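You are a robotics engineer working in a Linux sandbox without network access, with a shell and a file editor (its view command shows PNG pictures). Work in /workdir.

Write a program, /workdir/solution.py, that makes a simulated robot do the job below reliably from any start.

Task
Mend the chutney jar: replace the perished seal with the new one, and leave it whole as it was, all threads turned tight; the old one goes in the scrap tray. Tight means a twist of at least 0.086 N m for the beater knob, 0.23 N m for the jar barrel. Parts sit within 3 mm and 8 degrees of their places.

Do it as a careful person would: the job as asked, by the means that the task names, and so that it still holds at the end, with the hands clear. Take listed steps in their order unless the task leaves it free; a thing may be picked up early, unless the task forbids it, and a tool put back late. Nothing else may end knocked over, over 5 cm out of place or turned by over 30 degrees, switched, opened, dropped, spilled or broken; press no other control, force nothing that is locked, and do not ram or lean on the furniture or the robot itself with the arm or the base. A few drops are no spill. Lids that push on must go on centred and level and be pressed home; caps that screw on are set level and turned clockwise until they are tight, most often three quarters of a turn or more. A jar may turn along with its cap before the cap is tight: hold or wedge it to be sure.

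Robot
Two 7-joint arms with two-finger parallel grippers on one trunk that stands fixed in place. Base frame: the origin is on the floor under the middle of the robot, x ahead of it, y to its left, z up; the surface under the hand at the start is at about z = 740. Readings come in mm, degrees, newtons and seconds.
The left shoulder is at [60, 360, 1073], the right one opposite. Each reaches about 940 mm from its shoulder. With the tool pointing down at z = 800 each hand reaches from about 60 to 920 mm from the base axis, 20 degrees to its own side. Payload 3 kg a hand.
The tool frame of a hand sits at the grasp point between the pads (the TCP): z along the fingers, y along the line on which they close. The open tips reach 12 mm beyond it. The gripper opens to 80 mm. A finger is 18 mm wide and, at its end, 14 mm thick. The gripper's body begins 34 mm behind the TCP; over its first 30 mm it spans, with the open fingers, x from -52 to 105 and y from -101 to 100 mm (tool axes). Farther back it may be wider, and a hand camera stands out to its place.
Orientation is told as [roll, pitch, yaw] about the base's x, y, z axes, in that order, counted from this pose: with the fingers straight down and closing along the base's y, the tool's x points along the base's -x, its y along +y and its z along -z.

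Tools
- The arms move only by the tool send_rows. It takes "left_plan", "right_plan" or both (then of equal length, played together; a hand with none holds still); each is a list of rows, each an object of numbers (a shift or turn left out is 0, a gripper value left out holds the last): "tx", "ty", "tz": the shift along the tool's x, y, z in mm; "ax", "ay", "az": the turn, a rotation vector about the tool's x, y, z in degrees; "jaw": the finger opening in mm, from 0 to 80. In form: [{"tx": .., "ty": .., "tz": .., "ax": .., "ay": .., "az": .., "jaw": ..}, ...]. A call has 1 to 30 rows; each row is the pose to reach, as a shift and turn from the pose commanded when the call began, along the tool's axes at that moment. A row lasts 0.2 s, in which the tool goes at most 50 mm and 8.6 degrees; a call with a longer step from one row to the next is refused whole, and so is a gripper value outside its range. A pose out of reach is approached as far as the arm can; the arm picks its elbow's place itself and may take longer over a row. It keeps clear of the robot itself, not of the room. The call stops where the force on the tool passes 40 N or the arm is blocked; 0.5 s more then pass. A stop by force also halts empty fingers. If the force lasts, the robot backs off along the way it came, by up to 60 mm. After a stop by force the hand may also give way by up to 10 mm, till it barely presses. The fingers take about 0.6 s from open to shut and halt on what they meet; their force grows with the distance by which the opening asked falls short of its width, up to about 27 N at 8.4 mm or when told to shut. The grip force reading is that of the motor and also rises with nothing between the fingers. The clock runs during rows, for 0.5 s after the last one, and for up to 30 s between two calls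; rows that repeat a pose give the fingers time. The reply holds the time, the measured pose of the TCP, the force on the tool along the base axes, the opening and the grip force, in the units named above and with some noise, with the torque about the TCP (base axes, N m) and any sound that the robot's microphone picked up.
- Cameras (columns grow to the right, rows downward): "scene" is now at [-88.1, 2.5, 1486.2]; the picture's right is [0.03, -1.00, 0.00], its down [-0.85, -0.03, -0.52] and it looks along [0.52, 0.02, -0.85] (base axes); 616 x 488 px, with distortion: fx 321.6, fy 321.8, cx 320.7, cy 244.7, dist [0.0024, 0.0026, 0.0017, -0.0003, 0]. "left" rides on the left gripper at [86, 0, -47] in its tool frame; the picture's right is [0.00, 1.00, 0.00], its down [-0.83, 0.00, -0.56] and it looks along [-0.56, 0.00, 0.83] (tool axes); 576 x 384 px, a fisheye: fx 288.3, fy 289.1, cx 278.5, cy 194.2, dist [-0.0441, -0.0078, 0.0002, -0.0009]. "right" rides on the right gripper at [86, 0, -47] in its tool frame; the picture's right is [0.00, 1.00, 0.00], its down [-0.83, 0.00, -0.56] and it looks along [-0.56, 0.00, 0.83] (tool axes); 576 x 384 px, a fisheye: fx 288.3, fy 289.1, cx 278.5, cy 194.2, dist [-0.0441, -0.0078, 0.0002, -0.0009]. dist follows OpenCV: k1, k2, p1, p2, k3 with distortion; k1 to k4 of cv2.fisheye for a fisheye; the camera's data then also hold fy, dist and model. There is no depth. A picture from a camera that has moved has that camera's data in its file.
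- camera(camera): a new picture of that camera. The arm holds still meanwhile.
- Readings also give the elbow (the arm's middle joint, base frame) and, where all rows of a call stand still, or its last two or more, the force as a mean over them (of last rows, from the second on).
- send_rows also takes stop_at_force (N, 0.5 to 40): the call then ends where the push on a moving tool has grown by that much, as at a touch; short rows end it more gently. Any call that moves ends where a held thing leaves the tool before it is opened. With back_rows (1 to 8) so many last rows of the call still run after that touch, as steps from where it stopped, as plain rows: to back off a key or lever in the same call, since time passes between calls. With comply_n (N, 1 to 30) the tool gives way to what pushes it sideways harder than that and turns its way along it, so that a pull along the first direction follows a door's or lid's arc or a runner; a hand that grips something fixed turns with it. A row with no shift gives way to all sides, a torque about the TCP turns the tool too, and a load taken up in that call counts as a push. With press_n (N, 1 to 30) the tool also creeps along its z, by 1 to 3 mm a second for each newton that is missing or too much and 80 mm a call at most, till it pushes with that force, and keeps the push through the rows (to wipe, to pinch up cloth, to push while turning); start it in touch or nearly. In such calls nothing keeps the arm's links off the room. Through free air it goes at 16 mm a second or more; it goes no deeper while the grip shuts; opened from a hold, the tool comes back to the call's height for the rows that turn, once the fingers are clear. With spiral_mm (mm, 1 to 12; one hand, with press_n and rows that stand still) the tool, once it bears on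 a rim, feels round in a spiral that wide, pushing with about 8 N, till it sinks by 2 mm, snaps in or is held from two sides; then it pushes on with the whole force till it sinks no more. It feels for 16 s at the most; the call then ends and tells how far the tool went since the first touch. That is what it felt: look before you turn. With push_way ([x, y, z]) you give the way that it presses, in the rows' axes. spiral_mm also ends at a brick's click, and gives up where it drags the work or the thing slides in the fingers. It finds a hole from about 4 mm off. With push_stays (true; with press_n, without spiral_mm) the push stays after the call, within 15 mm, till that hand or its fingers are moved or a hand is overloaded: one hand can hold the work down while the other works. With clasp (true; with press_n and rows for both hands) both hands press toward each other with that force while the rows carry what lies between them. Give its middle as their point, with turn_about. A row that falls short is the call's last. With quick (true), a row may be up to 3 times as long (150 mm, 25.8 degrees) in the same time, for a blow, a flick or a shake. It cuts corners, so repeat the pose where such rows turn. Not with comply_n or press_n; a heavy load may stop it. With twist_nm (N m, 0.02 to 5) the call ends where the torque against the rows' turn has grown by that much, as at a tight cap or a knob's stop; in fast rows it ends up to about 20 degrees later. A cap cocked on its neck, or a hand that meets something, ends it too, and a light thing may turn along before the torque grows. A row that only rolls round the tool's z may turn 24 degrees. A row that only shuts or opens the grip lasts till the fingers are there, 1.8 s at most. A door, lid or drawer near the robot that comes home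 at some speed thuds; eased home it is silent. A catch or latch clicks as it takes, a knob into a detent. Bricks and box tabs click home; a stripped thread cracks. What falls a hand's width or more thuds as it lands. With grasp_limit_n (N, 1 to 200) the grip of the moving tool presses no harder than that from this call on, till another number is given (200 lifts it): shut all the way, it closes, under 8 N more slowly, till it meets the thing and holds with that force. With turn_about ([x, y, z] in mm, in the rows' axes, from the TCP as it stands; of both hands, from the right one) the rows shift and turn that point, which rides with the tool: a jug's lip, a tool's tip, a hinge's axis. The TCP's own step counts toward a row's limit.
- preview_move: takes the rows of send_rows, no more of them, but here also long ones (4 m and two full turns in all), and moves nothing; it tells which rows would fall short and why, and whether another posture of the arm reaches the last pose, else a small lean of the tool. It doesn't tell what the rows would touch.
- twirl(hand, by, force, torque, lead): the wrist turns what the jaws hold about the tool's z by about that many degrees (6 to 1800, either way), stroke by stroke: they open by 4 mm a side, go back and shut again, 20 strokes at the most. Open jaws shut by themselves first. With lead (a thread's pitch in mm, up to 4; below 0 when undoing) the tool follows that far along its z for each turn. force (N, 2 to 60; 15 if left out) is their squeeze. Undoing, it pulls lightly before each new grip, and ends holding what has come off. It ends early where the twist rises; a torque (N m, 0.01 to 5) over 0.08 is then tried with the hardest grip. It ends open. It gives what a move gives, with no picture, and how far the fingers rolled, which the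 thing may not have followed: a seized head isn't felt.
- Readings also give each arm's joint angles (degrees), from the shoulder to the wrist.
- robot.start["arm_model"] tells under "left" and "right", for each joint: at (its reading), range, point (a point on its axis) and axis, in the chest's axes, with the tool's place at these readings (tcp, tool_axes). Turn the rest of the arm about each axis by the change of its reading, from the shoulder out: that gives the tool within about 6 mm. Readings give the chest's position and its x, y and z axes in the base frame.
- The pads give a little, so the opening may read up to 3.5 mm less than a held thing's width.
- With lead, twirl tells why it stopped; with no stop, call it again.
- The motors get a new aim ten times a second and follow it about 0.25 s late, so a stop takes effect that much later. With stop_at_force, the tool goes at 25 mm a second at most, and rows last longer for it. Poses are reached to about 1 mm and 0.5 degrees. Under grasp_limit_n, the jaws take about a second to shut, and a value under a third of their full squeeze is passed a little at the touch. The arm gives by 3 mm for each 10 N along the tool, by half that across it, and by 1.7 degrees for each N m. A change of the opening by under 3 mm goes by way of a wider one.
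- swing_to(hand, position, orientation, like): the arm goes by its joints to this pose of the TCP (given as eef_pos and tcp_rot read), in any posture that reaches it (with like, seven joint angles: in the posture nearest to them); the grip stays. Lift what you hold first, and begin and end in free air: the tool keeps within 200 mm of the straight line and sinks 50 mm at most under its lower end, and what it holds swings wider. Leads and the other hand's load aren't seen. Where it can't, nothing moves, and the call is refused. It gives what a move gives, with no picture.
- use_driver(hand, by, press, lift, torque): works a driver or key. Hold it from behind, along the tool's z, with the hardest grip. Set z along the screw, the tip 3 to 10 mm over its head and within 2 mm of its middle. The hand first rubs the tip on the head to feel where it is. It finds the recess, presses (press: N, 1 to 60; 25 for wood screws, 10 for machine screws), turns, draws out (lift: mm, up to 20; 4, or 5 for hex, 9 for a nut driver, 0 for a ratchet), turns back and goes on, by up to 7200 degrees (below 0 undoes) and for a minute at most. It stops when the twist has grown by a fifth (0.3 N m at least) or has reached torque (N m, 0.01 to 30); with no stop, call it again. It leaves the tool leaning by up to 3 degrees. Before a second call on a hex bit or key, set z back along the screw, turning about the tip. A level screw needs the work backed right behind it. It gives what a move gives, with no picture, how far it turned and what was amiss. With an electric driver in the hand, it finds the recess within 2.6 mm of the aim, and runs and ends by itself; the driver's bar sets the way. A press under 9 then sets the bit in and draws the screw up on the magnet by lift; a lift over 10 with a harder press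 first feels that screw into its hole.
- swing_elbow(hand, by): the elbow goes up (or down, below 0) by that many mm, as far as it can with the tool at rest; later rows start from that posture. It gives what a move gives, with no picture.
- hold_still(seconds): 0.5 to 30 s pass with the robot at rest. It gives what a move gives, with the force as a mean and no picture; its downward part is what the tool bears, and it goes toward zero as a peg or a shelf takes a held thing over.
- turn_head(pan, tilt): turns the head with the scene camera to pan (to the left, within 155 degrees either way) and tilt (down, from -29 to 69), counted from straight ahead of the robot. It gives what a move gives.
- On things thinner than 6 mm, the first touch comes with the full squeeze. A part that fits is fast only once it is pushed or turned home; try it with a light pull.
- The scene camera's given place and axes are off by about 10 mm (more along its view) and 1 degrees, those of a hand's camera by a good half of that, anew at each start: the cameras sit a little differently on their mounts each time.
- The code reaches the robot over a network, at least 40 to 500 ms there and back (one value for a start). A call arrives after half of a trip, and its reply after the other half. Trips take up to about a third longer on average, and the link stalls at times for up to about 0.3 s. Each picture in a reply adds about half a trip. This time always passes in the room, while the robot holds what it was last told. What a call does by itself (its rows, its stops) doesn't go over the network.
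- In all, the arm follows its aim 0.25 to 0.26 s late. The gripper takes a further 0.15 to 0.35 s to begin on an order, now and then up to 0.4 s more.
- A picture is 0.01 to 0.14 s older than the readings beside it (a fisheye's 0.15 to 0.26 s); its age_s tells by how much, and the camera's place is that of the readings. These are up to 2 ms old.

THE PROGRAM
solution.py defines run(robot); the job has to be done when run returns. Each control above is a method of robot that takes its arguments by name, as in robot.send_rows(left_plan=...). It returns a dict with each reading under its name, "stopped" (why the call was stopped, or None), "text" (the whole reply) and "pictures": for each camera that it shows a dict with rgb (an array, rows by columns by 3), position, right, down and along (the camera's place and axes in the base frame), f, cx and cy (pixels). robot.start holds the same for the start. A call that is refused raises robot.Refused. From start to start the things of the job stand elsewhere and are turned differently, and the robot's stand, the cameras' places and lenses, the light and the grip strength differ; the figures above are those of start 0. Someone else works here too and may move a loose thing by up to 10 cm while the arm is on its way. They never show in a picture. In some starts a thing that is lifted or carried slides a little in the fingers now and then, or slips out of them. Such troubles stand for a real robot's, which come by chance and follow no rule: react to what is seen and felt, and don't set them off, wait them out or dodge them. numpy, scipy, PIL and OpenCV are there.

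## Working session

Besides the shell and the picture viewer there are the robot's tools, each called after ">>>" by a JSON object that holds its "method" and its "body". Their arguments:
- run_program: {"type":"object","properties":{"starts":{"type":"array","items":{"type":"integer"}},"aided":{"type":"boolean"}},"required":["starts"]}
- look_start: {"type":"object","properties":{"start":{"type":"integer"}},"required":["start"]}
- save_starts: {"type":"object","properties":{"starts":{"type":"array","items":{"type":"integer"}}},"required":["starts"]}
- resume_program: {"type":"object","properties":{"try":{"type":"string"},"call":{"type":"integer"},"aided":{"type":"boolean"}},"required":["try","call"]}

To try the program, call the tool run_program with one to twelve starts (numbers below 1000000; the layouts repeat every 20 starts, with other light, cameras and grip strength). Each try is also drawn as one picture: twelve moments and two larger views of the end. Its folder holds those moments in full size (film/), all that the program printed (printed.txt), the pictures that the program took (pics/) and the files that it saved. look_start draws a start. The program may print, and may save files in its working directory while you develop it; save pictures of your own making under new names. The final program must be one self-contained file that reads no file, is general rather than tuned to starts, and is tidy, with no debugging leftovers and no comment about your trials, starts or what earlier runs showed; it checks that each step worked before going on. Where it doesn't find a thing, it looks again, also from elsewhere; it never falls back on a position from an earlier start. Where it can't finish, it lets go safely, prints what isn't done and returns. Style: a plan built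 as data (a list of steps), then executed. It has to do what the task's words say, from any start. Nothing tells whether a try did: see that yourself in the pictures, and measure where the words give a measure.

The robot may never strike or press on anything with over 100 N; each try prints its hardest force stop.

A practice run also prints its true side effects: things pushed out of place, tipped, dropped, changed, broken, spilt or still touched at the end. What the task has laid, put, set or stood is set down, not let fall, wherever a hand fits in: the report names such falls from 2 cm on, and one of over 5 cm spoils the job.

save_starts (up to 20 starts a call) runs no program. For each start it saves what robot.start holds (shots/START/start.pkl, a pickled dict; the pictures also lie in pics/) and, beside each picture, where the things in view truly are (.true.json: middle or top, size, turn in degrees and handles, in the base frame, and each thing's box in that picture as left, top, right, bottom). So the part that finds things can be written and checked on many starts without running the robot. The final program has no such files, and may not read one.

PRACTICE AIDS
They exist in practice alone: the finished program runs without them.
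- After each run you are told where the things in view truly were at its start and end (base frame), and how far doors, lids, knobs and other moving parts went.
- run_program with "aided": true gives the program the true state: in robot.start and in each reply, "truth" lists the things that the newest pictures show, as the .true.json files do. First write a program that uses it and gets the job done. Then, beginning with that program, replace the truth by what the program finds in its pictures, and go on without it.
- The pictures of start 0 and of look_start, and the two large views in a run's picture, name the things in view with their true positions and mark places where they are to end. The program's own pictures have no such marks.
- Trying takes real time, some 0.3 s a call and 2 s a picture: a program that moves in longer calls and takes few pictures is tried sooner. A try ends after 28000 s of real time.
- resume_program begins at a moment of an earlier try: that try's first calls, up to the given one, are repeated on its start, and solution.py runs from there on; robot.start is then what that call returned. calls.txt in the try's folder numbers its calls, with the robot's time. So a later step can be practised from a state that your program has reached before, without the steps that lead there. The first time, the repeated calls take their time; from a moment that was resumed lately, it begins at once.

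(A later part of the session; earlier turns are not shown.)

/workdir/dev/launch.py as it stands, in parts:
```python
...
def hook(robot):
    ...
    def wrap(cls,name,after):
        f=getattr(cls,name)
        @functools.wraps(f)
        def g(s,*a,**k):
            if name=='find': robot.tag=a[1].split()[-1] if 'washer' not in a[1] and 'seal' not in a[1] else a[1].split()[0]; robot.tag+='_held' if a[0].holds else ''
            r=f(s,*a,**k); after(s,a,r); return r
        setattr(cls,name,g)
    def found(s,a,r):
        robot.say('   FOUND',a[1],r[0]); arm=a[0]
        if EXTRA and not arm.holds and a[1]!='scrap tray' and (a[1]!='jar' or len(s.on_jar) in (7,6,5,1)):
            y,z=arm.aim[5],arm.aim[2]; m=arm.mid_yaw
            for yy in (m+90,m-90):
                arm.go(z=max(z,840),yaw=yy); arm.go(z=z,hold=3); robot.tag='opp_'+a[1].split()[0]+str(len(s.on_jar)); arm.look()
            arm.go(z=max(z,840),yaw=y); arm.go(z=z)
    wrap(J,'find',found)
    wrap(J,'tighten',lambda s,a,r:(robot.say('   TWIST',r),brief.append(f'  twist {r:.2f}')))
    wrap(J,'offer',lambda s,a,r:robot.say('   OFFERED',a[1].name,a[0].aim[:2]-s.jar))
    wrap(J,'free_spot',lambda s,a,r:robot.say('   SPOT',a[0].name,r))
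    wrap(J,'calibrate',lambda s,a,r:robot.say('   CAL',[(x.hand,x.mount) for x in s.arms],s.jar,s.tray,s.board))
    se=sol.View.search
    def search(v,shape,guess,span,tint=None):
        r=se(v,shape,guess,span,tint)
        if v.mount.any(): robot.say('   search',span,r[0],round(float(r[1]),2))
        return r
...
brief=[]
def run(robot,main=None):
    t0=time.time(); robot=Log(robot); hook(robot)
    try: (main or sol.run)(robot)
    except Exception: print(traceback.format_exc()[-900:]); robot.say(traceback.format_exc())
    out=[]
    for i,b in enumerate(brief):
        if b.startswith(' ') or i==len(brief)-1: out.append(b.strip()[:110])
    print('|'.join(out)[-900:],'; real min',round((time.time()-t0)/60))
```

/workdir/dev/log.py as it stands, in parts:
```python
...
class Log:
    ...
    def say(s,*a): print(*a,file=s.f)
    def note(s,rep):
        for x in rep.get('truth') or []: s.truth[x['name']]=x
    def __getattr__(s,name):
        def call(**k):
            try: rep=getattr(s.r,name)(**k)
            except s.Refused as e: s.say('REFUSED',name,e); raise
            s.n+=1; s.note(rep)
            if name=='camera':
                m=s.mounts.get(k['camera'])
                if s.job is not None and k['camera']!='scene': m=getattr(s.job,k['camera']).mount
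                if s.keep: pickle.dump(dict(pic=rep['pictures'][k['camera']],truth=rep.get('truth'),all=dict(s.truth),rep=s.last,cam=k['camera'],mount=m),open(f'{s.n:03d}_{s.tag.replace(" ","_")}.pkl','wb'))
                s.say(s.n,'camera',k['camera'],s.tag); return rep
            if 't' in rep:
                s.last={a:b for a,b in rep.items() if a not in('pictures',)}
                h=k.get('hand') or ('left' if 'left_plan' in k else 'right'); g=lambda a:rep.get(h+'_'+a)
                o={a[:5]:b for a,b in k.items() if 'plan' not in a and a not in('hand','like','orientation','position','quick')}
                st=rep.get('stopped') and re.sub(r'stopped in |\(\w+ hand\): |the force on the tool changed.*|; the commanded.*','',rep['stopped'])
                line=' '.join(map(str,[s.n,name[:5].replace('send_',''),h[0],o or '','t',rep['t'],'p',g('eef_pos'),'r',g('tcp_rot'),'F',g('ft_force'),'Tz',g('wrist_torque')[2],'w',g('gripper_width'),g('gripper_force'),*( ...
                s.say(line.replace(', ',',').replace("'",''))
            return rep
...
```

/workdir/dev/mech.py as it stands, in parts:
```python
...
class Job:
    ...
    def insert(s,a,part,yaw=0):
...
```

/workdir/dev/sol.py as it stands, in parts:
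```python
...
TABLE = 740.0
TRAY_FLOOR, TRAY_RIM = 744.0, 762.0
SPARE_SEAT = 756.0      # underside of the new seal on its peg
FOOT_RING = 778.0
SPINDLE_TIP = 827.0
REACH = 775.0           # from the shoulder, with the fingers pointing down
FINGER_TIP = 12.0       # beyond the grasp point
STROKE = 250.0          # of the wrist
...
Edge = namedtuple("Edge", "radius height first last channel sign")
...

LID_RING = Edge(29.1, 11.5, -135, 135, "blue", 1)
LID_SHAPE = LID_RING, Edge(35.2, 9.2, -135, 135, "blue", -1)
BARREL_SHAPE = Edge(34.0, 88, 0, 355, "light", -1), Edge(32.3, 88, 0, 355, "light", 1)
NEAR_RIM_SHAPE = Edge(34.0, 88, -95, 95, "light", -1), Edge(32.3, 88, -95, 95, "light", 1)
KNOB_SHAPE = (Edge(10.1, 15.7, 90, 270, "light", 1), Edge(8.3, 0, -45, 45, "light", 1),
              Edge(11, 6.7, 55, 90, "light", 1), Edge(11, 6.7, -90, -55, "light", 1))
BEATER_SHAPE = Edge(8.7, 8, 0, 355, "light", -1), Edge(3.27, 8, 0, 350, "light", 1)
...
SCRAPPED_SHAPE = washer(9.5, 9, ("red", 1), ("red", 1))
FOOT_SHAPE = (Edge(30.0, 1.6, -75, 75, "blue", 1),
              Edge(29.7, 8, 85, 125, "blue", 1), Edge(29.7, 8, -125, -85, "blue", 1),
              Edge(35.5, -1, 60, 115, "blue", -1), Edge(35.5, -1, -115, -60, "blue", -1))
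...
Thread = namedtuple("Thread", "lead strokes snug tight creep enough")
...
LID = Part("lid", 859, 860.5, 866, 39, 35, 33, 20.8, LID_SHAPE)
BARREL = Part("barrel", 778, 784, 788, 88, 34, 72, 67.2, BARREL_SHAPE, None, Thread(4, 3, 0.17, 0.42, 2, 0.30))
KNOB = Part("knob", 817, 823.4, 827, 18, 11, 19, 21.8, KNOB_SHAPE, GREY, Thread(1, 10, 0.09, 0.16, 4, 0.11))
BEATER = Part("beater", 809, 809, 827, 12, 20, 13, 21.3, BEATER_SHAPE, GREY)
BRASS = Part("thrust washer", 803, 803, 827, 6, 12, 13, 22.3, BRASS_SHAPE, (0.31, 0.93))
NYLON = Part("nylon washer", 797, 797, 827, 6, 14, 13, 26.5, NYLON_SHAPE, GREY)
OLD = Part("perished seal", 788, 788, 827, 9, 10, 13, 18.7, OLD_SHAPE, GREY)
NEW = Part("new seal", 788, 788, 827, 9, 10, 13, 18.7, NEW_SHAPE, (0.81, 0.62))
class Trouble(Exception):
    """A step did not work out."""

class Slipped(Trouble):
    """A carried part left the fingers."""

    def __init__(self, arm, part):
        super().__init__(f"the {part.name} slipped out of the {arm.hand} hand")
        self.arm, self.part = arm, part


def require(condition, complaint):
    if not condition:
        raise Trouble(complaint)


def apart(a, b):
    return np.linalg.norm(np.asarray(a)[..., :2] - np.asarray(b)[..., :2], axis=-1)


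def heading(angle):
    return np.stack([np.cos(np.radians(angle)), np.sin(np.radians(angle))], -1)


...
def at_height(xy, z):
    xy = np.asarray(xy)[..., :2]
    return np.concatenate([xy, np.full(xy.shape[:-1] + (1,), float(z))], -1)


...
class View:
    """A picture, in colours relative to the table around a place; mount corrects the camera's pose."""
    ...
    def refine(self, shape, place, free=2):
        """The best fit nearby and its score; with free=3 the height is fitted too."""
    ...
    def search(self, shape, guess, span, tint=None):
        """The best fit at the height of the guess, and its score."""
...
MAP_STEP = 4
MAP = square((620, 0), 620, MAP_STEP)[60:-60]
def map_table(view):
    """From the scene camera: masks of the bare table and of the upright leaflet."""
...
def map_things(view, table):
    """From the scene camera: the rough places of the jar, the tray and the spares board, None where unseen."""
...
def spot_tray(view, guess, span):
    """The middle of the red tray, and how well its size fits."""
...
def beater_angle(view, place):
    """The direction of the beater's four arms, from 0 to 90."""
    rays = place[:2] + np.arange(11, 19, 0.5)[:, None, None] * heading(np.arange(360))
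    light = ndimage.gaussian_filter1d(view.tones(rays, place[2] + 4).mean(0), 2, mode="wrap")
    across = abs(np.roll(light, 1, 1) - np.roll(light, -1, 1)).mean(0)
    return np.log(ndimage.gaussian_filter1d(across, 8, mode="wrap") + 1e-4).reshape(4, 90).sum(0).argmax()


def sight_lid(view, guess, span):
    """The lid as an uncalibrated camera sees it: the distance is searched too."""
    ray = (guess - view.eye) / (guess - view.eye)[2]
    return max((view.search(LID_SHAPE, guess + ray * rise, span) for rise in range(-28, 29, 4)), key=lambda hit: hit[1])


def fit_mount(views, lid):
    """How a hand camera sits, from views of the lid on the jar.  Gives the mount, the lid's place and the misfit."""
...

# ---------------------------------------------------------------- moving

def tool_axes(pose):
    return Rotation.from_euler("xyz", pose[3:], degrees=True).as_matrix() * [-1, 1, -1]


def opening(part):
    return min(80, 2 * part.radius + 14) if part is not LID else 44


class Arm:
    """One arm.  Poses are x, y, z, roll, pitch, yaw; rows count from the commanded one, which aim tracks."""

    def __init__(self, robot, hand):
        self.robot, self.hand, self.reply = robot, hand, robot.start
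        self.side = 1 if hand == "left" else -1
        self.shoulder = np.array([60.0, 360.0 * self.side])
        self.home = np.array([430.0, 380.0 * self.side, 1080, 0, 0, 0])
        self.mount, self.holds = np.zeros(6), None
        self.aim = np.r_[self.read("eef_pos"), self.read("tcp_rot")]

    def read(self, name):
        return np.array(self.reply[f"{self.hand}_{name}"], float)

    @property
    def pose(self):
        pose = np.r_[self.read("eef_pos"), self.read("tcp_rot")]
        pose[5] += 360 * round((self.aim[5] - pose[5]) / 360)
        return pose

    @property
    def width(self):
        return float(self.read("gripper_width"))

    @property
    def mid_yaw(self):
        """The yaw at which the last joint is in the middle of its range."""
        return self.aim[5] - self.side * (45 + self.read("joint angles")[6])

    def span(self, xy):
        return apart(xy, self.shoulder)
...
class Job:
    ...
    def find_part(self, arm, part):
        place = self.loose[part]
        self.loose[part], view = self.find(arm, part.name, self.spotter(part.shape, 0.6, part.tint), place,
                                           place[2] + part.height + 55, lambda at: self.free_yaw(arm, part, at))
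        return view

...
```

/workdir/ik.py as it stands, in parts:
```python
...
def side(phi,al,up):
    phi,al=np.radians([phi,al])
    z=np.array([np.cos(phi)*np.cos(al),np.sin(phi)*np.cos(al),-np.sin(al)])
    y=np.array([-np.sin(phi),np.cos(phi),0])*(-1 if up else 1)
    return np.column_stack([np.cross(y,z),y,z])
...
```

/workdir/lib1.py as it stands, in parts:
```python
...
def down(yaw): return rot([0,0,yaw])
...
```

View /workdir/tmp/m.png

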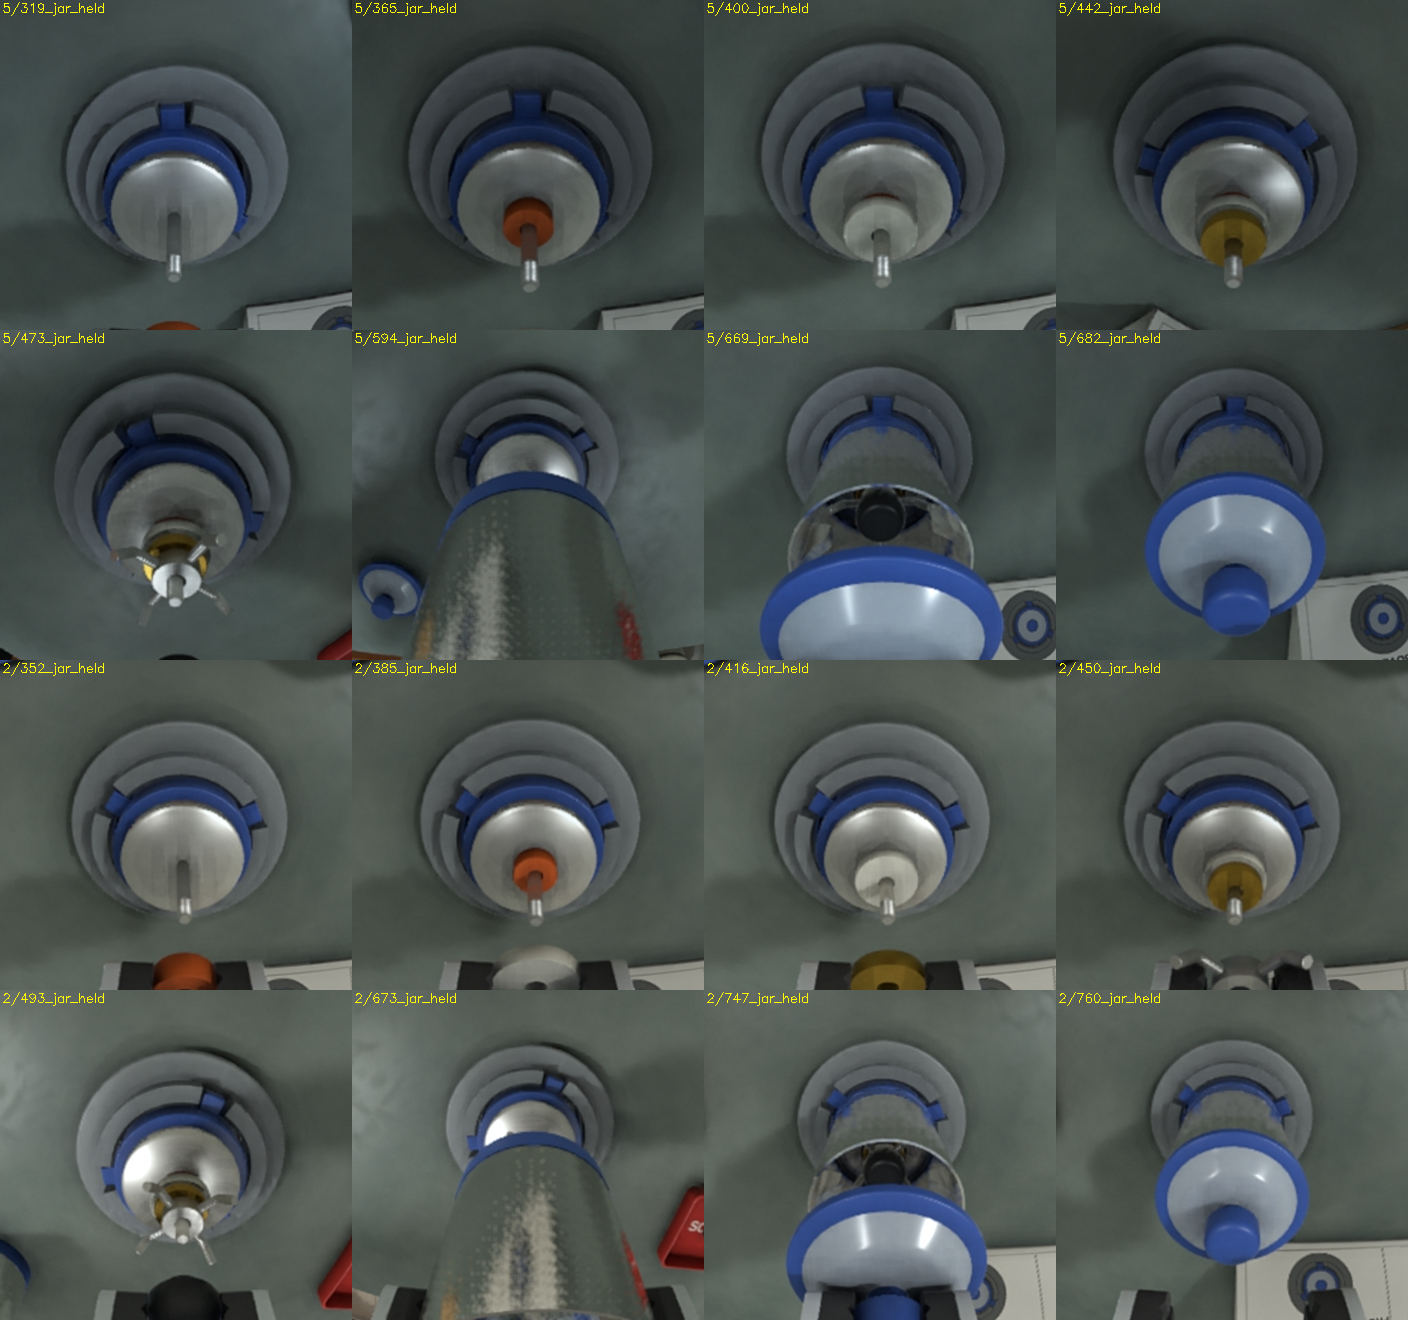

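```bash
cd /workdir && rm -f dev/EXTRA && cp dev/sol.py dev/sol_v1.py && python3 - <<'E'
s=open('dev/sol.py').read()
def rep(a,b,n=1):
    global s
    assert s.count(a)==n,(a,s.count(a)); s=s.replace(a,b)
rep("Edge(29.1, 11.5, -135","Edge(29.1, 12.4, -135"); rep("Edge(35.2, 9.2, -135","Edge(35.2, 10.1, -135")
rep('''Edge(10.1, 15.7, 90, 270, "light", 1), Edge(8.3, 0, -45, 45, "light", 1),
              Edge(11, 6.7, 55, 90, "light", 1), Edge(11, 6.7, -90, -55, "light", 1))''','''Edge(10.1, 16.2, 90, 270, "light", 1), Edge(8.3, 0.5, -45, 45, "light", 1),
              Edge(11, 7.2, 55, 90, "light", 1), Edge(11, 7.2, -90, -55, "light", 1))''')
rep("FOOT_RING = 778.0","FOOT_RING = 778.4")
rep("SPINDLE_TIP = 827.0\n","")
rep('''class Slipped(Trouble):
    """A carried part left the fingers."""

    def __init__(self, arm, part):
        super().__init__(f"the {part.name} slipped out of the {arm.hand} hand")
        self.arm, self.part = arm, part


''','')
rep("Thread(4, 3, 0.17, 0.42, 2, 0.30)","Thread(4, 3, 0.17, 0.37, 3, 0.30)")
rep("Thread(1, 10, 0.09, 0.16, 4, 0.11)","Thread(1, 10, 0.09, 0.14, 4, 0.12)")
head=s[:s.index('# ---------------------------------------------------------------- moving')]
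tail='''# ---------------------------------------------------------------- moving

UPRIGHT = [0, 0, 0, 120, 0, 60, 0]          # joint angles with the elbow up
SIDEWAYS = [-15, 55, 42, 110, 105, 45, 10]  # the left arm's, with the fingers level


def tool_axes(pose):
    return Rotation.from_euler("xyz", pose[3:], degrees=True).as_matrix() * [-1, 1, -1]


def opening(part):
    return min(80, 2 * part.radius + 14) if part is not LID else 44


class Arm:
    """One arm.  Poses are x, y, z, roll, pitch, yaw; rows count from the commanded one, which aim tracks."""

    def __init__(self, robot, hand, home):
        self.robot, self.hand, self.reply = robot, hand, robot.start
        self.side = 1 if hand == "left" else -1
        self.shoulder = np.array([60.0, 360.0 * self.side])
        self.home = np.array([*home, 1080.0, 0, 0, 0])
        self.mount, self.holds, self.lost = np.zeros(6), None, None
        self.aim = np.r_[self.read("eef_pos"), self.read("tcp_rot")]

    def read(self, name):
        return np.array(self.reply[f"{self.hand}_{name}"], float)

    @property
    def pose(self):
        pose = np.r_[self.read("eef_pos"), self.read("tcp_rot")]
        pose[5] += 360 * round((self.aim[5] - pose[5]) / 360)
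        return pose

    @property
    def width(self):
        return float(self.read("gripper_width"))

    @property
    def sideways(self):
        return abs(self.aim[4]) > 20

    @property
    def mid_yaw(self):
        """The yaw at which the last joint is in the middle of its range."""
        return self.aim[5] - self.side * (45 + self.read("joint angles")[6])

    def span(self, xy):
        return apart(xy, self.shoulder)

    def reaches(self, xy):
        return self.span(xy) <= REACH

    def within_reach(self, xy):
        return self.shoulder + (xy[:2] - self.shoulder) * min(1, REACH / self.span(xy))

    def line(self, goal, count, hold=0, jaw=None, **options):
        """Move straight to a pose in so many rows; tells whether it got there."""
        start = self.aim
        poses = [start + (goal - start) * min(i / count, 1) for i in range(1, count + hold + 1)]
        for first in range(0, len(poses), 30):
            chunk, axes, rows = poses[first:first + 30], tool_axes(self.aim), []
            for pose in chunk:
                turn = Rotation.from_matrix(axes.T @ tool_axes(pose)).as_rotvec(degrees=True)
                row = dict(zip(("tx", "ty", "tz", "ax", "ay", "az"), map(float, [*(pose - self.aim)[:3] @ axes, *turn])))
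                rows.append(row if jaw is None else {**row, "jaw": float(jaw)})
            self.reply = self.robot.send_rows(**{f"{self.hand}_plan": rows}, **options)
            self.aim, stopped = chunk[-1], self.reply["stopped"] or ""
            short = bool(stopped) or "out of reach" in self.reply["text"]
            if row := re.search(r"row (\\d+)", stopped):
                self.aim = chunk[min(int(row[1]), len(chunk)) - 1]
            if "row's line" in stopped:
                way = (goal - start) / (np.linalg.norm(goal - start) + 1e-9)
                self.aim = start + way * (way @ (self.pose - start))
            elif short:
                self.aim = self.pose
            if self.holds and self.width < self.holds.width / 2:
                self.lost, self.holds = self.holds, None
                raise Trouble(f"the {self.lost.name} slipped out of the {self.hand} hand")
            if short:
                return False
        return True

    def go(self, xy=None, z=None, yaw=None, step=40, turn=24, **options):
        """Move by so many mm and degrees a row at most; a yaw also points the fingers straight down."""
        goal = self.aim.copy()
        if xy is not None:
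            goal[:2] = xy[:2]
        if z is not None:
            goal[2] = z
        if yaw is not None:
            goal[3:] = 0, 0, yaw
        way, angle = np.linalg.norm((goal - self.aim).reshape(2, 3), axis=1)
        count = int(np.ceil(max(1, way / step, angle / (turn if angle > 30 else min(turn, 8)))))
        if angle > 8 * count:
            options["quick"] = True
        return self.line(goal, count, **options) or abs(self.pose - goal).max() < 1.5

    def move(self, *where, **options):
        if not self.go(*where, **options):
            raise Trouble(f"the {self.hand} hand did not get through: {self.reply['stopped'] or 'out of reach'}")

    def settle(self, xy, z, **options):
        """Ease into a place, then take out what the readings show to be off."""
        goal = np.r_[xy[:2], z, 0, 0, self.aim[5]]
        if abs(goal - self.aim).max() > 0.1:
            self.move(xy, z, goal[5], step=4, **options)
        for _ in range(3):
            miss = self.pose - goal
            if abs(miss / (1, 1, 2, 1.5, 1.5, 4)).max() < 0.45:
                break
            self.aim = goal + 0.7 * miss
            self.line(goal, 1, hold=1)

    def touch(self, lowest, force=2.5, step=1):
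        """Lower the hand until something bears it; gives the height reached."""
        self.go(z=lowest, step=step, stop_at_force=force)
        return self.pose[2]

    def jaw(self, width):
        if width:
            self.holds = None
        self.line(self.aim, 1, jaw=width)
        return self.width

    def borne(self):
        """The weight that hangs on the hand."""
        self.line(self.aim, 5)
        return -self.read("mean force")[2]

    def swing(self, pose, like):
        self.reply = self.robot.swing_to(hand=self.hand, position=pose[:3].tolist(), orientation=pose[3:].tolist(), like=like)
        self.aim = pose.copy()
        if self.reply["stopped"]:
            self.aim = self.pose
            raise Trouble(f"the {self.hand} arm did not get through: {self.reply['stopped']}")

    def withdraw(self):
        if abs(self.aim - self.home).max() < 5:
            return
        if self.sideways:
            self.go(self.aim[:3] - 80 * tool_axes(self.aim)[:, 2], self.aim[2] + 10, step=20)
            self.go(z=self.aim[2] + 70)
        elif self.aim[2] < 980:
            self.go(z=980)
        self.swing(self.home, UPRIGHT)

    def look(self):
        return View(self.robot.camera(camera=self.hand)["pictures"][self.hand], self.aim, self.mount)


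# ---------------------------------------------------------------- the job

class Job:
    """What is known of the bench, and the steps of the plan.  A step that failed can be run again."""

    def __init__(self, robot):
        self.robot = robot
        self.left, self.right = Arm(robot, "left", (380, 560)), Arm(robot, "right", (430, -380))
        self.arms = [self.right, self.left]     # the first does the work at the jar
        self.table = self.leaflet = self.jar = self.tray = self.board = self.beater_yaw = None
        self.loose = {}                         # the parts that lie about, with the middles of their undersides
        self.on_jar = {part: part.seat for part in (LID, BARREL, KNOB, BEATER, BRASS, NYLON, OLD)}
        self.shunned = []                       # places on the table that a hand did not get to
        self.setbacks = 0                       # in the present step

    # ---- getting about

    def use(self, arm):
        for other in self.arms:
            if other is not arm:
                other.withdraw()
        return arm

    def level(self, arm):
        """The height at which the hand and its load pass over everything."""
        top = max([835] + [part.rest + part.height for part in self.on_jar if part in (LID, BARREL)])
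        return top + 12 + (arm.holds.grip if arm.holds else FINGER_TIP)

    def travel(self, arm, xy, yaw):
        if apart(arm.aim, xy) > 12 or abs(arm.aim[5] - yaw) > 15:
            if arm.aim[2] < self.level(arm) - 1:
                arm.move(z=self.level(arm), step=25)
            arm.move(xy, arm.aim[2] if apart(arm.aim, arm.home) > 50 else max(940, self.level(arm)), yaw,
                     step=25 if arm.holds else 40)

    def obstacles(self, but):
        """Upright cylinders: middle, radius and top."""
        things = [(self.jar, 64, 768), (self.jar, 25, 835), (self.tray, 60, TRAY_RIM), (self.board, 55, 762)]
        things += [(self.jar, 35, self.on_jar[BARREL] + BARREL.height)] if BARREL in self.on_jar else []
        things += [(place, part.radius, place[2] + part.height) for part, place in self.loose.items() if part is not but]
        return things + [(point, 10, 1000) for point in MAP[self.leaflet & ~ndimage.binary_erosion(self.leaflet)][::3]]

    def free_yaw(self, arm, part, place, yaws=None):
        """A yaw at which the fingers and the gripper's body clear what stands around a place."""
        def room(yaw):
            gaps = [15]
            for middle, radius, top in self.obstacles(part):
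                x, y = heading([yaw, yaw + 90]) @ (middle[:2] - place[:2])
                if top > z + 28:
                    gaps.append(np.hypot(max(abs(x + 26.5) - 78.5, 0), max(abs(y) - 101, 0)) - radius)
                elif top > z - FINGER_TIP and apart(middle, place) > radius:
                    gaps.append(np.hypot(max(abs(x) - 9, 0), max(abs(y) - opening(part) / 2 - 18, 0)) - radius)
            return min(gaps)

        z = place[2] + part.grip
        yaws = yaws or [-arm.side * angle for angle in (0, 30, -25, 60, 90, 120, 150)]
        return max(np.roll(yaws, -2 * (self.setbacks // 2)), key=room)

    def free_spot(self, part, arms):
        """A place on the bare table for a part, near the jar and with room for the hand."""
        def gap(mask):
            return ndimage.distance_transform_edt(~mask) * MAP_STEP if mask.any() else np.full(mask.shape, 999.0)

        tall = part is BARREL
        wants = [(gap(~self.table), part.radius + 20, part.radius + 45), (gap(self.leaflet), 120, 170),
                 (gap(~ndimage.binary_fill_holes(self.table)), part.radius + 30, 100),
                 (apart(MAP, self.jar), 120 + part.radius, 280 if tall else 0)]
        wants += [(apart(MAP, place), 90 + part.radius, 180 if tall else 0) for place in (self.tray, self.board)]
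        wants += [(apart(MAP, place), 70, 0) for place in self.shunned]
        for other, place in self.loose.items():
            least = 120 if BARREL in (part, other) else 35 + part.radius + other.radius
            wants.append((apart(MAP, place), least, 200 if BARREL in (part, other) else least + 20))
        for arm in arms:
            idle = self.left if arm is self.right else self.right
            wants += [(REACH - arm.span(MAP), 10, 75), (arm.span(MAP), 330, 400), (apart(MAP, idle.home), 260, 320)]
        cost = apart(MAP, self.jar) + sum(np.where(room < least, 1e6, 0) + 3 * (wanted - room).clip(0)
                                          for room, least, wanted in wants)
        cost += 3 * (abs(MAP[..., 1]) - 350).clip(0)
        require(cost.min() < 1e6, f"there is no room for the {part.name}")
        return at_height(MAP.reshape(-1, 2)[cost.argmin()], TABLE)

    # ---- finding things

    def find(self, arm, name, spot, guess, height, yaw_at):
        """Look from over a thing until it is seen to stay put; gives its place and the last view.

        spot(view, guess, span) gives a place or None.  A place beyond this arm's reach is given at once.
        """
        for _ in range(8):
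            self.travel(arm, arm.within_reach(guess), yaw_at(guess))
            arm.move(arm.within_reach(guess), height, step=15, hold=2)
            view = arm.look()
            place = spot(view, guess, 8)
            if place is None:
                place = spot(view, guess, 100)
            if place is None:
                place = self.look_around(arm, name, spot, guess)
            elif apart(place, guess) < 2.5 or arm.span(place) > REACH + 25:
                return place, view
            guess = place
        raise Trouble(f"the {name} does not stay put")

    def look_around(self, arm, name, spot, guess):
        """Search from higher up and from several sides."""
        for shift, yaw in ((0, 0), (0, 90), (0, 160), *((120 * heading(angle), 0) for angle in (90, 180, 270, 0))):
            xy = arm.within_reach(guess[:2] + shift)
            if self.leaflet.any() and apart(MAP[self.leaflet], xy).min() < 110:
                continue
            arm.move(z=max(self.level(arm), 890))
            if arm.go(xy, yaw=-arm.side * yaw, hold=2, jaw=None if arm.holds else 80):
                place = spot(arm.look(), at_height(xy, guess[2]), 130)
                if place is not None:
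                    return place
        raise Trouble(f"the {name} is nowhere to be seen")

    @staticmethod
    def spotter(shape, least, tint=None):
        def spot(view, guess, span):
            place, score = view.search(shape, guess, span, tint)
            return place if score > least else None
        return spot

    def find_jar(self, arm, yaw=0):
        """Measure the jar's axis on what is uppermost; gives the view."""
        if LID in self.on_jar:
            shape, base, height = LID_SHAPE, self.on_jar[LID], 935
        elif BARREL in self.on_jar:
            shape, base, height = NEAR_RIM_SHAPE if arm.holds else BARREL_SHAPE, self.on_jar[BARREL], 925
        else:
            shape, base, height = FOOT_SHAPE, FOOT_RING, self.level(arm) + (50 if arm.holds is BARREL else 5)
        place, view = self.find(arm, "jar", self.spotter(shape, 0.42), at_height(self.jar, base), height, lambda _: yaw)
        self.jar = place[:2]
        return view

    def find_part(self, arm, part):
        place = self.loose[part]
        self.loose[part], view = self.find(arm, part.name, self.spotter(part.shape, 0.6, part.tint), place,
                                           place[2] + part.height + 55, lambda at: self.free_yaw(arm, part, at))
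        return view

    def find_tray(self, arm):
        def spot(view, guess, span):
            place, score = spot_tray(view, guess, span)
            if score > 0.7:
                return guess if apart(place, guess) < 5 else place

        self.tray, _ = self.find(arm, "scrap tray", spot, self.tray, 875, lambda _: 0)

    # ---- handling parts

    def grasp(self, arm, part, place, yaw=None):
        """Close on a part whose underside is at a place; tells whether the fingers are on it."""
        self.travel(arm, place, arm.aim[5] if yaw is None else yaw)
        if abs(arm.width - opening(part)) > 3:
            arm.jaw(opening(part))
        if apart(arm.aim, place) > 3 or yaw is not None:
            arm.move(place, yaw=yaw)
        arm.settle(place, place[2] + part.grip, stop_at_force=5)
        return abs(arm.jaw(0) - part.width) < 2

    def grasp_on_jar(self, arm, part, yaw=None):
        return self.grasp(arm, part, at_height(self.jar, self.on_jar[part]), self.beater_yaw if part is BEATER else yaw)

    def raise_off_jar(self, arm, part):
        arm.holds = part
        del self.on_jar[part]
        arm.move(z=max(arm.aim[2] + 4, part.rim + part.grip + 4), step=4, stop_at_force=8)

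    def set_down(self, arm, place):
        part = arm.holds
        self.travel(arm, place, self.free_yaw(arm, part, place))
        arm.move(place, place[2] + part.grip + 12, step=15)
        low = place[2] + part.grip - 6
        if arm.touch(low) > low + 8:
            arm.touch(low)
        require(arm.pose[2] > low + 1, f"nothing bears the {part.name}")
        self.loose[part] = at_height(arm.pose, place[2])
        arm.jaw(opening(part))
        arm.move(z=place[2] + part.height + 30, step=15)

    def park(self, arm, users=()):
        self.shunned.append(self.free_spot(arm.holds, {arm, *users}))
        self.set_down(arm, self.shunned[-1])
        self.shunned.pop()

    def fetch(self, part, goal, users):
        """Pick a loose part up, if need be handing it over by way of the table; gives the arm that holds it."""
        users = [arm for arm in users if arm.reaches(goal)] or [min(users, key=lambda arm: arm.span(goal))]
        for _ in range(5):
            nearest = min(self.arms, key=lambda arm: arm.span(self.loose[part]))
            arm = self.use(next((arm for arm in users if arm.reaches(self.loose[part])), nearest))
            view, place = self.find_part(arm, part), self.loose[part]
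            if not arm.reaches(place) and arm is not min(self.arms, key=lambda arm: arm.span(place)):
                continue
            yaw = self.free_yaw(arm, part, place, self.between_arms(arm, view, place)) if part is BEATER else None
            require(self.grasp(arm, part, place, yaw), f"the fingers missed the {part.name}")
            arm.holds = part
            del self.loose[part]
            arm.move(z=arm.aim[2] + 12, step=4, stop_at_force=8)
            if arm in users:
                return arm
            self.park(arm, users[:1])
        raise Trouble(f"the {part.name} is out of reach")

    @staticmethod
    def between_arms(arm, view, place):
        """The yaws that put the fingers between the beater's arms."""
        yaw = (arm.side * (beater_angle(view, place) + 45) + 60) % 90 - 60
        return [arm.side * yaw, arm.side * (yaw - 90)]

    def offer(self, arm, part):
        """Feel a held part into its place on the jar, trying around the axis where it lands on the rim."""
        around = [radius * heading(angle + 30 * (radius > 1)) for radius in (0.9, 1.8) for angle in (0, 180, 60, 240, 120, 300)]
        above, inside = part.rim + part.grip + 2.5, part.rim + part.grip - 2.2
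        arm.move(self.jar, above + 12, step=6, stop_at_force=4)
        for shift in [0, *around]:
            arm.settle(self.jar + shift, above, stop_at_force=3)
            if arm.touch(inside - 1, step=0.7) < inside:
                return
            arm.move(z=above, step=2)
        raise Trouble(f"the {part.name} does not go into its place")

    def bring(self, part):
        """Set a loose part on the jar and keep hold of it; gives the arm."""
        arm = self.fetch(part, self.jar, self.arms if part is NEW else self.arms[:1])
        self.find_jar(arm, self.beater_yaw if part is BEATER else 0)
        self.offer(arm, part)
        rest = part.rest + part.grip
        if arm.pose[2] > rest + 7:
            arm.touch(rest + 3, force=8, step=3)
        if arm.touch(rest - 5) > rest + 1.5:
            arm.touch(rest - 5, force=6)
        require(abs(arm.pose[2] - rest) < 2.2, f"the {part.name} stops {arm.pose[2] - rest:.0f} mm off its place")
        arm.holds, self.on_jar[part] = None, min(part.rest, arm.pose[2] - part.grip) if part.thread else part.rest
        return arm

    def take_hold(self, part):
        """Get hold of a part on the jar, bringing it there if need be; gives the arm."""
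        if part not in self.on_jar:
            return self.bring(part)
        arm = self.use(self.arms[0])
        view = self.find_jar(arm)
        if part is BEATER:
            self.beater_yaw = self.between_arms(arm, view, at_height(self.jar, part.seat))[0]
        require(self.grasp_on_jar(arm, part), f"the fingers missed the {part.name}")
        return arm

    def release(self, arm, part):
        arm.jaw(opening(part))
        arm.move(z=self.level(arm), step=15)

    def regrip(self, arm, part, yaw):
        arm.jaw(opening(part))
        arm.move(self.jar, self.on_jar[part] + part.grip, yaw)
        arm.settle(self.jar, arm.aim[2])
        require(abs(arm.jaw(0) - part.width) < 2.5, f"the fingers missed the {part.name}")

    @staticmethod
    def tighten(arm, thread):
        """Turn on in small steps until the twist stands; gives the highest mean of three steps."""
        twists, best = [0, 0], 0
        while len(twists) < 16 and best < thread.tight and abs(arm.aim[5] - arm.mid_yaw) < 150:
            arm.go(yaw=arm.aim[5] - thread.creep)
            twists.append(arm.read("wrist_torque")[2])
            best = max(best, np.mean(twists[-3:]))
            if len(twists) > 7 and best < thread.snug / 2 or twists[-1] > 1.5 * thread.tight:
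                return max(best, twists[-1])
        return best

    def top_of(self, arm, part):
        """Feel how high the top of a part on the jar is."""
        top = part.seat + part.height + FINGER_TIP
        arm.move(self.jar + (part is BARREL) * 33 * heading(arm.aim[5] + 90), top + 12, jaw=0, step=8, hold=2)
        felt = arm.touch(top - 4) - FINGER_TIP
        arm.move(z=self.level(arm), step=15)
        return felt

    # ---- the steps

    def survey(self):
        """Map the bench with the scene camera."""
        self.clear_off()
        for pan in (None, 0, 20, -20):
            if pan is not None:
                self.robot.turn_head(pan=pan, tilt=48)
            view = View(self.robot.camera(camera="scene")["pictures"]["scene"], (640, 0))
            self.table, self.leaflet = map_table(view)
            jar, tray, board = map_things(view, self.table)
            if all(place is not None for place in (jar, tray, board)):
                break
        else:
            raise Trouble("the jar, the tray and the spares board are not all in view")
        self.jar, self.tray, self.board = jar, at_height(tray, TRAY_FLOOR), board
        if self.right.span(jar) > max(750, self.left.span(jar)):
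            self.arms = [self.left, self.right]

    def calibrate(self):
        """Learn from the lid how each hand's camera sits, and by how much the map is off."""
        lid = at_height(self.jar, LID.seat)
        for arm in self.arms[::-1]:
            arm.mount = np.zeros(6)
            for yaw in (0, 60, -40):
                self.use(arm).move(arm.within_reach(lid), 1000, -arm.side * yaw, jaw=80, hold=3)
                seen, score = sight_lid(arm.look(), lid, 60 if yaw == 0 else 120)
                if score > 0.5:
                    break
            require(score > 0.5, "the jar is nowhere to be seen")
            lid, views = at_height(seen, LID.seat), []
            for z, yaw in ((1000, 0), (925, 50), (925, -40), (925, -130)):
                arm.move(arm.within_reach(lid), z, arm.side * yaw, step=20, hold=3)
                views.append(arm.look())
            arm.mount, lid, misfit = fit_mount(views, lid)
            require(misfit < 60, f"the {arm.hand} camera's views of the lid disagree")
        shift = (lid[:2] - self.jar).clip(-40, 40)
        self.jar, self.board, self.tray[:2] = lid[:2], self.board + shift, self.tray[:2] + shift
        self.table, self.leaflet = (ndimage.shift(mask, shift / MAP_STEP, order=0) for mask in (self.table, self.leaflet))
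        self.loose[NEW] = at_height(self.board, SPARE_SEAT)

    def pull_off(self, part):
        """Pull the lid off while the other hand holds the barrel from the side."""
        if part in self.loose:
            return
        arm, helper = self.arms
        self.find_jar(self.use(arm))
        way = self.jar - helper.shoulder
        bearing = -helper.side * min(abs(np.degrees(np.arctan2(way[1], way[0]))) + 32, 70 if helper is self.left else 85)
        hold = np.r_[self.jar, 811, 0, 82, bearing + 180]
        back = np.r_[-tool_axes(hold)[:, 2], 0, 0, 0]
        arm.move(yaw=bearing + 180 * helper.side, jaw=opening(part))
        helper.jaw(80)
        helper.swing(hold + 100 * back + (0, 0, 70, 0, 0, 0), SIDEWAYS)
        for distance, step in ((80, 30), (10, 5)):
            helper.move(hold + distance * back, (hold + distance * back)[2], step=step, stop_at_force=8)
        require(abs(helper.jaw(0) - BARREL.width) < 4, "the fingers missed the barrel")
        require(self.grasp_on_jar(arm, part), "the fingers missed the lid")
        arm.move(z=arm.aim[2] + 12, step=2)
        require(abs(arm.width - part.width) < 2 and arm.borne() < 2, "the lid did not come off")
        self.raise_off_jar(arm, part)
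        arm.move(z=self.level(arm) + 5, step=10)
        helper.jaw(80)
        helper.withdraw()
        self.park(arm)

    def unscrew(self, part):
        """Undo a thread until only the part's own weight hangs on the hand, and park the part."""
        if part in self.loose:
            return
        arm, thread = self.use(self.arms[0]), part.thread
        self.find_jar(arm)
        first = arm.mid_yaw - STROKE / 2
        require(self.grasp_on_jar(arm, part, first), f"the fingers missed the {part.name}")
        for _ in range(2 * thread.strokes):
            height = min(self.on_jar[part] + thread.lead * STROKE / 360, part.rest + 0.5)
            arm.move(yaw=first + 8)
            arm.move(z=height + part.grip, yaw=first + STROKE)
            self.on_jar[part] = height
            if height > part.rest:
                arm.move(z=height + part.grip + 4, step=2)
                if arm.borne() < (2.3 if part is BARREL else 1):
                    self.raise_off_jar(arm, part)
                    return self.park(arm)
                arm.move(z=height + part.grip, step=2)
            self.regrip(arm, part, first)
        raise Trouble(f"the {part.name} does not come off its thread")

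    def lift_off(self, part):
        """Draw a part off the spindle and park it."""
        if part not in self.loose:
            arm = self.take_hold(part)
            self.raise_off_jar(arm, part)
            self.park(arm)

    def scrap(self, part):
        """Lay the perished seal in the scrap tray and see that it lies there."""
        if part in self.on_jar:
            arm = self.take_hold(part)
            self.raise_off_jar(arm, part)
            if not arm.reaches(self.tray):
                self.park(arm, self.arms)
        if part in self.loose:
            arm = self.fetch(part, self.tray, self.arms)
        self.find_tray(arm)
        self.set_down(arm, self.tray)
        self.find_part(arm, part)

    def slide_on(self, part):
        """Put a part on the spindle; it is felt to lie at its height."""
        if part not in self.on_jar:
            self.release(self.bring(part), part)

    def screw_on(self, part):
        """Run a part down its thread, tighten it and feel that its top is at its height."""
        arm, thread = self.take_hold(part), part.thread
        first, advance = arm.mid_yaw + STROKE / 2, thread.lead * STROKE / 360
        for _ in range(2 * thread.strokes):
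            self.regrip(arm, part, first)
            gentle = self.on_jar[part] - 2 * advance < part.seat
            arm.go(z=arm.aim[2] - advance - 0.3, yaw=first - STROKE, turn=12 if gentle else 24, twist_nm=thread.snug)
            self.on_jar[part] = max(part.seat, self.on_jar[part] - advance * (first - arm.aim[5]) / STROKE)
            if arm.reply["stopped"] and self.tighten(arm, thread) > thread.enough:
                self.release(arm, part)
                self.on_jar[part] = self.top_of(arm, part) - part.height
                if abs(self.on_jar[part] - part.seat) < 2:
                    self.on_jar[part] = part.seat
                    return
                break
        else:
            self.release(arm, part)
        self.unscrew(part)
        raise Trouble(f"the {part.name} did not get tight on its seat")

    def press_on(self, part):
        """Press the lid home and see that it sits level at its height."""
        arm = self.take_hold(part)
        arm.touch(part.seat + part.grip - 9, force=18)
        self.release(arm, part)
        arm.move(self.jar, 935, hold=3)
        place, score = arm.look().refine(LID_SHAPE, at_height(self.jar, part.seat), 3)
        require(score > 0.6 and abs(place[2] - part.seat) < 1.2 and apart(place, self.jar) < 2.5, "the lid is not home")

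    def clear_off(self):
        for arm in self.arms:
            arm.withdraw()

    # ---- troubles

    def recover(self):
        """Empty the hands and learn where a part went that slipped out of one."""
        for arm in self.arms:
            if arm.holds:
                arm.move(z=max(arm.aim[2], self.level(arm)), step=8)
            else:
                arm.jaw(80 if arm.sideways or arm.width > 60 else max(arm.width, 44))
        for arm in self.arms:
            if arm.sideways:
                arm.withdraw()
        for arm in self.arms:
            if arm.holds:
                self.park(arm)
            if arm.lost:
                self.look_for(arm, arm.lost)
                arm.lost = None

    def look_for(self, arm, part):
        fell_from = self.loose.setdefault(part, at_height(arm.pose, TABLE))
        if apart(fell_from, self.jar) < 10:
            self.find_jar(arm)
            if self.grasp(arm, part, at_height(self.jar, part.rest), self.beater_yaw if part is BEATER else None):
                self.on_jar[part] = part.rest
                del self.loose[part]
                return self.release(arm, part)
            self.release(arm, part)
        self.find_part(arm, part)

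    def give_up(self):
        """Set down whatever is still held, and take the hands away."""
        for arm in self.arms:
            if arm.holds:
                arm.touch(TABLE + arm.holds.grip - 6, step=3)
            arm.jaw(80)
        self.clear_off()


PLAN = [
    (Job.survey,),
    (Job.calibrate,),
    (Job.pull_off, LID),
    (Job.unscrew, BARREL),
    (Job.unscrew, KNOB),
    (Job.lift_off, BEATER),
    (Job.lift_off, BRASS),
    (Job.lift_off, NYLON),
    (Job.scrap, OLD),
    (Job.slide_on, NEW),
    (Job.slide_on, NYLON),
    (Job.slide_on, BRASS),
    (Job.slide_on, BEATER),
    (Job.screw_on, KNOB),
    (Job.screw_on, BARREL),
    (Job.press_on, LID),
    (Job.clear_off,),
]
ATTEMPTS = 7


def describe(step):
    return " ".join([step[0].__name__.replace("_", " "), *(f"the {part.name}" for part in step[1:])])


def perform(job, action, *arguments):
    """Run a step, after a setback anew and with empty hands; tells whether it worked."""
    for job.setbacks in range(ATTEMPTS):
        try:
            if job.setbacks and action is not Job.give_up:
                job.recover()
            action(job, *arguments)
            return True
        except (Trouble, job.robot.Refused) as trouble:
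            print(f"  {trouble}")
    return False


def run(robot):
    job = Job(robot)
    for index, step in enumerate(PLAN):
        print(describe(step))
        if not perform(job, *step):
            perform(job, Job.give_up)
            print("Not done:", ", ".join(map(describe, PLAN[index:])))
            return
    print("The jar is mended.")
'''
s=head+tail
rep('''        place = self.loose[part]
        self.loose[part], view = self.find(arm, part.name, self.spotter(part.shape, 0.6, part.tint), place,
                                           place[2] + part.height + 55, lambda at: self.free_yaw(arm, part, at))''','''        place = self.loose[part]
        spot = self.spotter(SCRAPPED_SHAPE, 0.5) if place[2] == TRAY_FLOOR else self.spotter(part.shape, 0.6, part.tint)
        self.loose[part], view = self.find(arm, part.name, spot, place, place[2] + part.height + 55,
                                           lambda at: self.free_yaw(arm, part, at))''')
open('dev/sol.py','w').write(s)

l=open('dev/launch.py').read()
l=l.replace("""    wrap(J,'tighten',lambda s,a,r:(robot.say('   TWIST',r),brief.append(f'  twist {r:.2f}')))""","""    tg=J.tighten
    def tighten(arm,thread):
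        r=tg(arm,thread); robot.say('   TWIST',r); brief.append(f'  tw{r:.2f}'); return r
    J.tighten=staticmethod(tighten)
    wrap(J,'top_of',lambda s,a,r:robot.say('   TOP',a[1].name,r-a[1].seat-a[1].height))""")
l=l.replace("out.append(b.strip()[:110])","out.append(b.strip()[:70])").replace("[-900:],'; real","[-600:],'; real")
open('dev/launch.py','w').write(l)
l=open('dev/log.py').read()
l=l.replace("""g('gripper_force'),*""","""g('gripper_force'),'e',[round(x) for x in g('elbow')],*""")
l=l.replace("""            s.n+=1; s.note(rep)""","""            s.n+=1; s.note(rep); s.rep=rep""")
open('dev/log.py','w').write(l)
E
python3 -c "
import sys; sys.path.insert(0,'dev'); import launch, sol; print(len(open('dev/sol.py').readlines()))"; rm -f runs/017_*/*opp*.pkl; df -h /workdir | tail -1
```

```text
938
/dev/vda        252G  1.9G   80G   3% /
```

```bash
cd /workdir && python3 - <<'E'
s=open('dev/sol.py').read()
def rep(a,b,n=1):
    global s
    assert s.count(a)==n,(a,s.count(a)); s=s.replace(a,b)
rep('''            arm.move(xy, arm.aim[2] if apart(arm.aim, arm.home) > 50 else max(940, self.level(arm)), yaw,
                     step=25 if arm.holds else 40)''','''            arm.move(xy, min(arm.aim[2], 940), yaw, step=25 if arm.holds else 40)''')
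rep("Thread(4, 3, 0.17, 0.37, 3, 0.30)","Thread(4, 3, 0.17, 0.38, 2, 0.30)")
open('dev/sol.py','w').write(s)
E
grep -h -A1 'OFFERED knob' runs/017_start[259]/log.txt | cut -c1-90; grep -h -A3 'OFFERED \(beater\|thrust\|new\)' runs/017_start[259]/log.txt | cut -c1-70 | grep -v '^--'
```

```text
   OFFERED knob [-1.56  0.9 ]
553  r {stop_: 2.5} t 765.7 p [762.1,-69.7,842.2] r [0.3,-0.2,-150.1] F [0.0,-1.0,0.5] Tz 
--
   OFFERED knob [-0.9  0. ]
485  r {stop_: 2.5} t 802.9 p [642.3,-42.7,841.1] r [0.0,-0.1,-128.3] F [0.9,0.1,0.7] Tz -
--
   OFFERED knob [0.9 0. ]
534  r {stop_: 2.5} t 823.6 p [607.1,31.3,841.4] r [0.0,0.1,-121.4] F [0.4,-0.2,0.4] Tz 0.
   OFFERED new seal [0. 0.]
359  r {stop_: 5} t 518.2 p [762.4,-68.8,804.8] r [0.0,0.0,0.0] F [0.4
360  r {stop_: 2.5} t 520.2 p [762.6,-68.7,800.2] r [-0.1,0.1,0.0] F [
361  r  t 521.4 p [762.5,-68.6,800.2] r [0.0,0.1,0.0] F [0.1,-0.2,-0.2
   OFFERED thrust washer [0. 0.]
424  r {stop_: 5} t 601.5 p [761.2,-68.8,820.2] r [0.1,-0.1,0.0] F [0.
425  r {stop_: 2.5} t 603.4 p [761.5,-69.2,815.7] r [0.1,-0.1,0.0] F [
426  r  t 604.9 p [761.6,-69.2,815.8] r [0.2,0.4,0.0] F [-0.6,0.8,-0.2
   OFFERED beater [-0.9  0. ]
469  r {stop_: 5} t 659.1 p [762.1,-70.0,826.2] r [-0.1,0.0,8.2] F [0.
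470  r {stop_: 2.5} t 661.0 p [761.9,-70.3,821.4] r [-0.1,0.0,8.1] F [
471  r  t 662.2 p [761.9,-70.3,821.3] r [-0.1,0.0,8.1] F [-0.1,-0.5,0.
   OFFERED new seal [0. 0.]
324  l {stop_: 5} t 544.4 p [642.2,-43.2,805.1] r [0.1,0.2,-0.1] F [-0
325  l {stop_: 2.5} t 546.4 p [642.0,-43.8,800.8] r [0.1,0.2,0.0] F [-
326  l  t 547.6 p [642.0,-43.8,800.8] r [0.1,0.2,0.0] F [-0.3,-0.2,-0.
   OFFERED thrust washer [-0.9  0. ]
416  r {stop_: 5} t 694.7 p [641.4,-42.9,819.6] r [0.0,0.0,0.4] F [0.3
417  r {stop_: 2.5} t 696.9 p [641.4,-43.4,816.0] r [-0.1,0.1,0.4] F [
418  r  t 698.3 p [641.3,-43.4,816.0] r [-0.1,0.1,0.4] F [0.4,-0.3,0.1
   OFFERED beater [0. 0.]
448  r {stop_: 5} t 743.5 p [642.4,-43.6,829.4] r [-0.1,0.0,51.2] F [0
449  r {stop_: 2.5} t 746.3 p [642.2,-43.7,822.2] r [-0.1,0.0,51.2] F 
450  r  t 747.9 p [642.2,-43.6,822.2] r [-0.1,0.0,51.2] F [0.4,-0.6,-0
   OFFERED new seal [-0.45  0.78]
373  l {stop_: 5} t 589.0 p [604.8,30.5,803.7] r [-0.1,0.4,0.0] F [0.5
374  l {stop_: 2.5} t 590.9 p [605.9,30.5,801.2] r [0.0,0.4,0.0] F [0.
375  l  t 592.3 p [606.8,30.5,801.1] r [-0.1,0.4,0.0] F [0.5,0.9,-0.3]
   OFFERED thrust washer [-0.9  0. ]
452  r {stop_: 5} t 705.9 p [605.6,30.4,820.1] r [0.0,0.1,-0.1] F [0.0
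453  r {stop_: 2.5} t 707.7 p [606.0,31.0,816.8] r [0.0,0.1,-0.1] F [0
454  r  t 708.9 p [606.0,31.0,816.8] r [0.0,0.1,-0.1] F [-0.1,1.0,0.1]
   OFFERED beater [0. 0.]
486  r {stop_: 5} t 753.8 p [605.9,29.9,826.0] r [-0.1,-0.1,-4.8] F [0
487  r {stop_: 2.5} t 755.2 p [605.9,29.7,823.9] r [-0.1,-0.1,-4.8] F 
488  r {stop_: 6} t 756.9 p [605.5,29.7,823.9] r [-0.1,-0.1,-4.8] F [0
```

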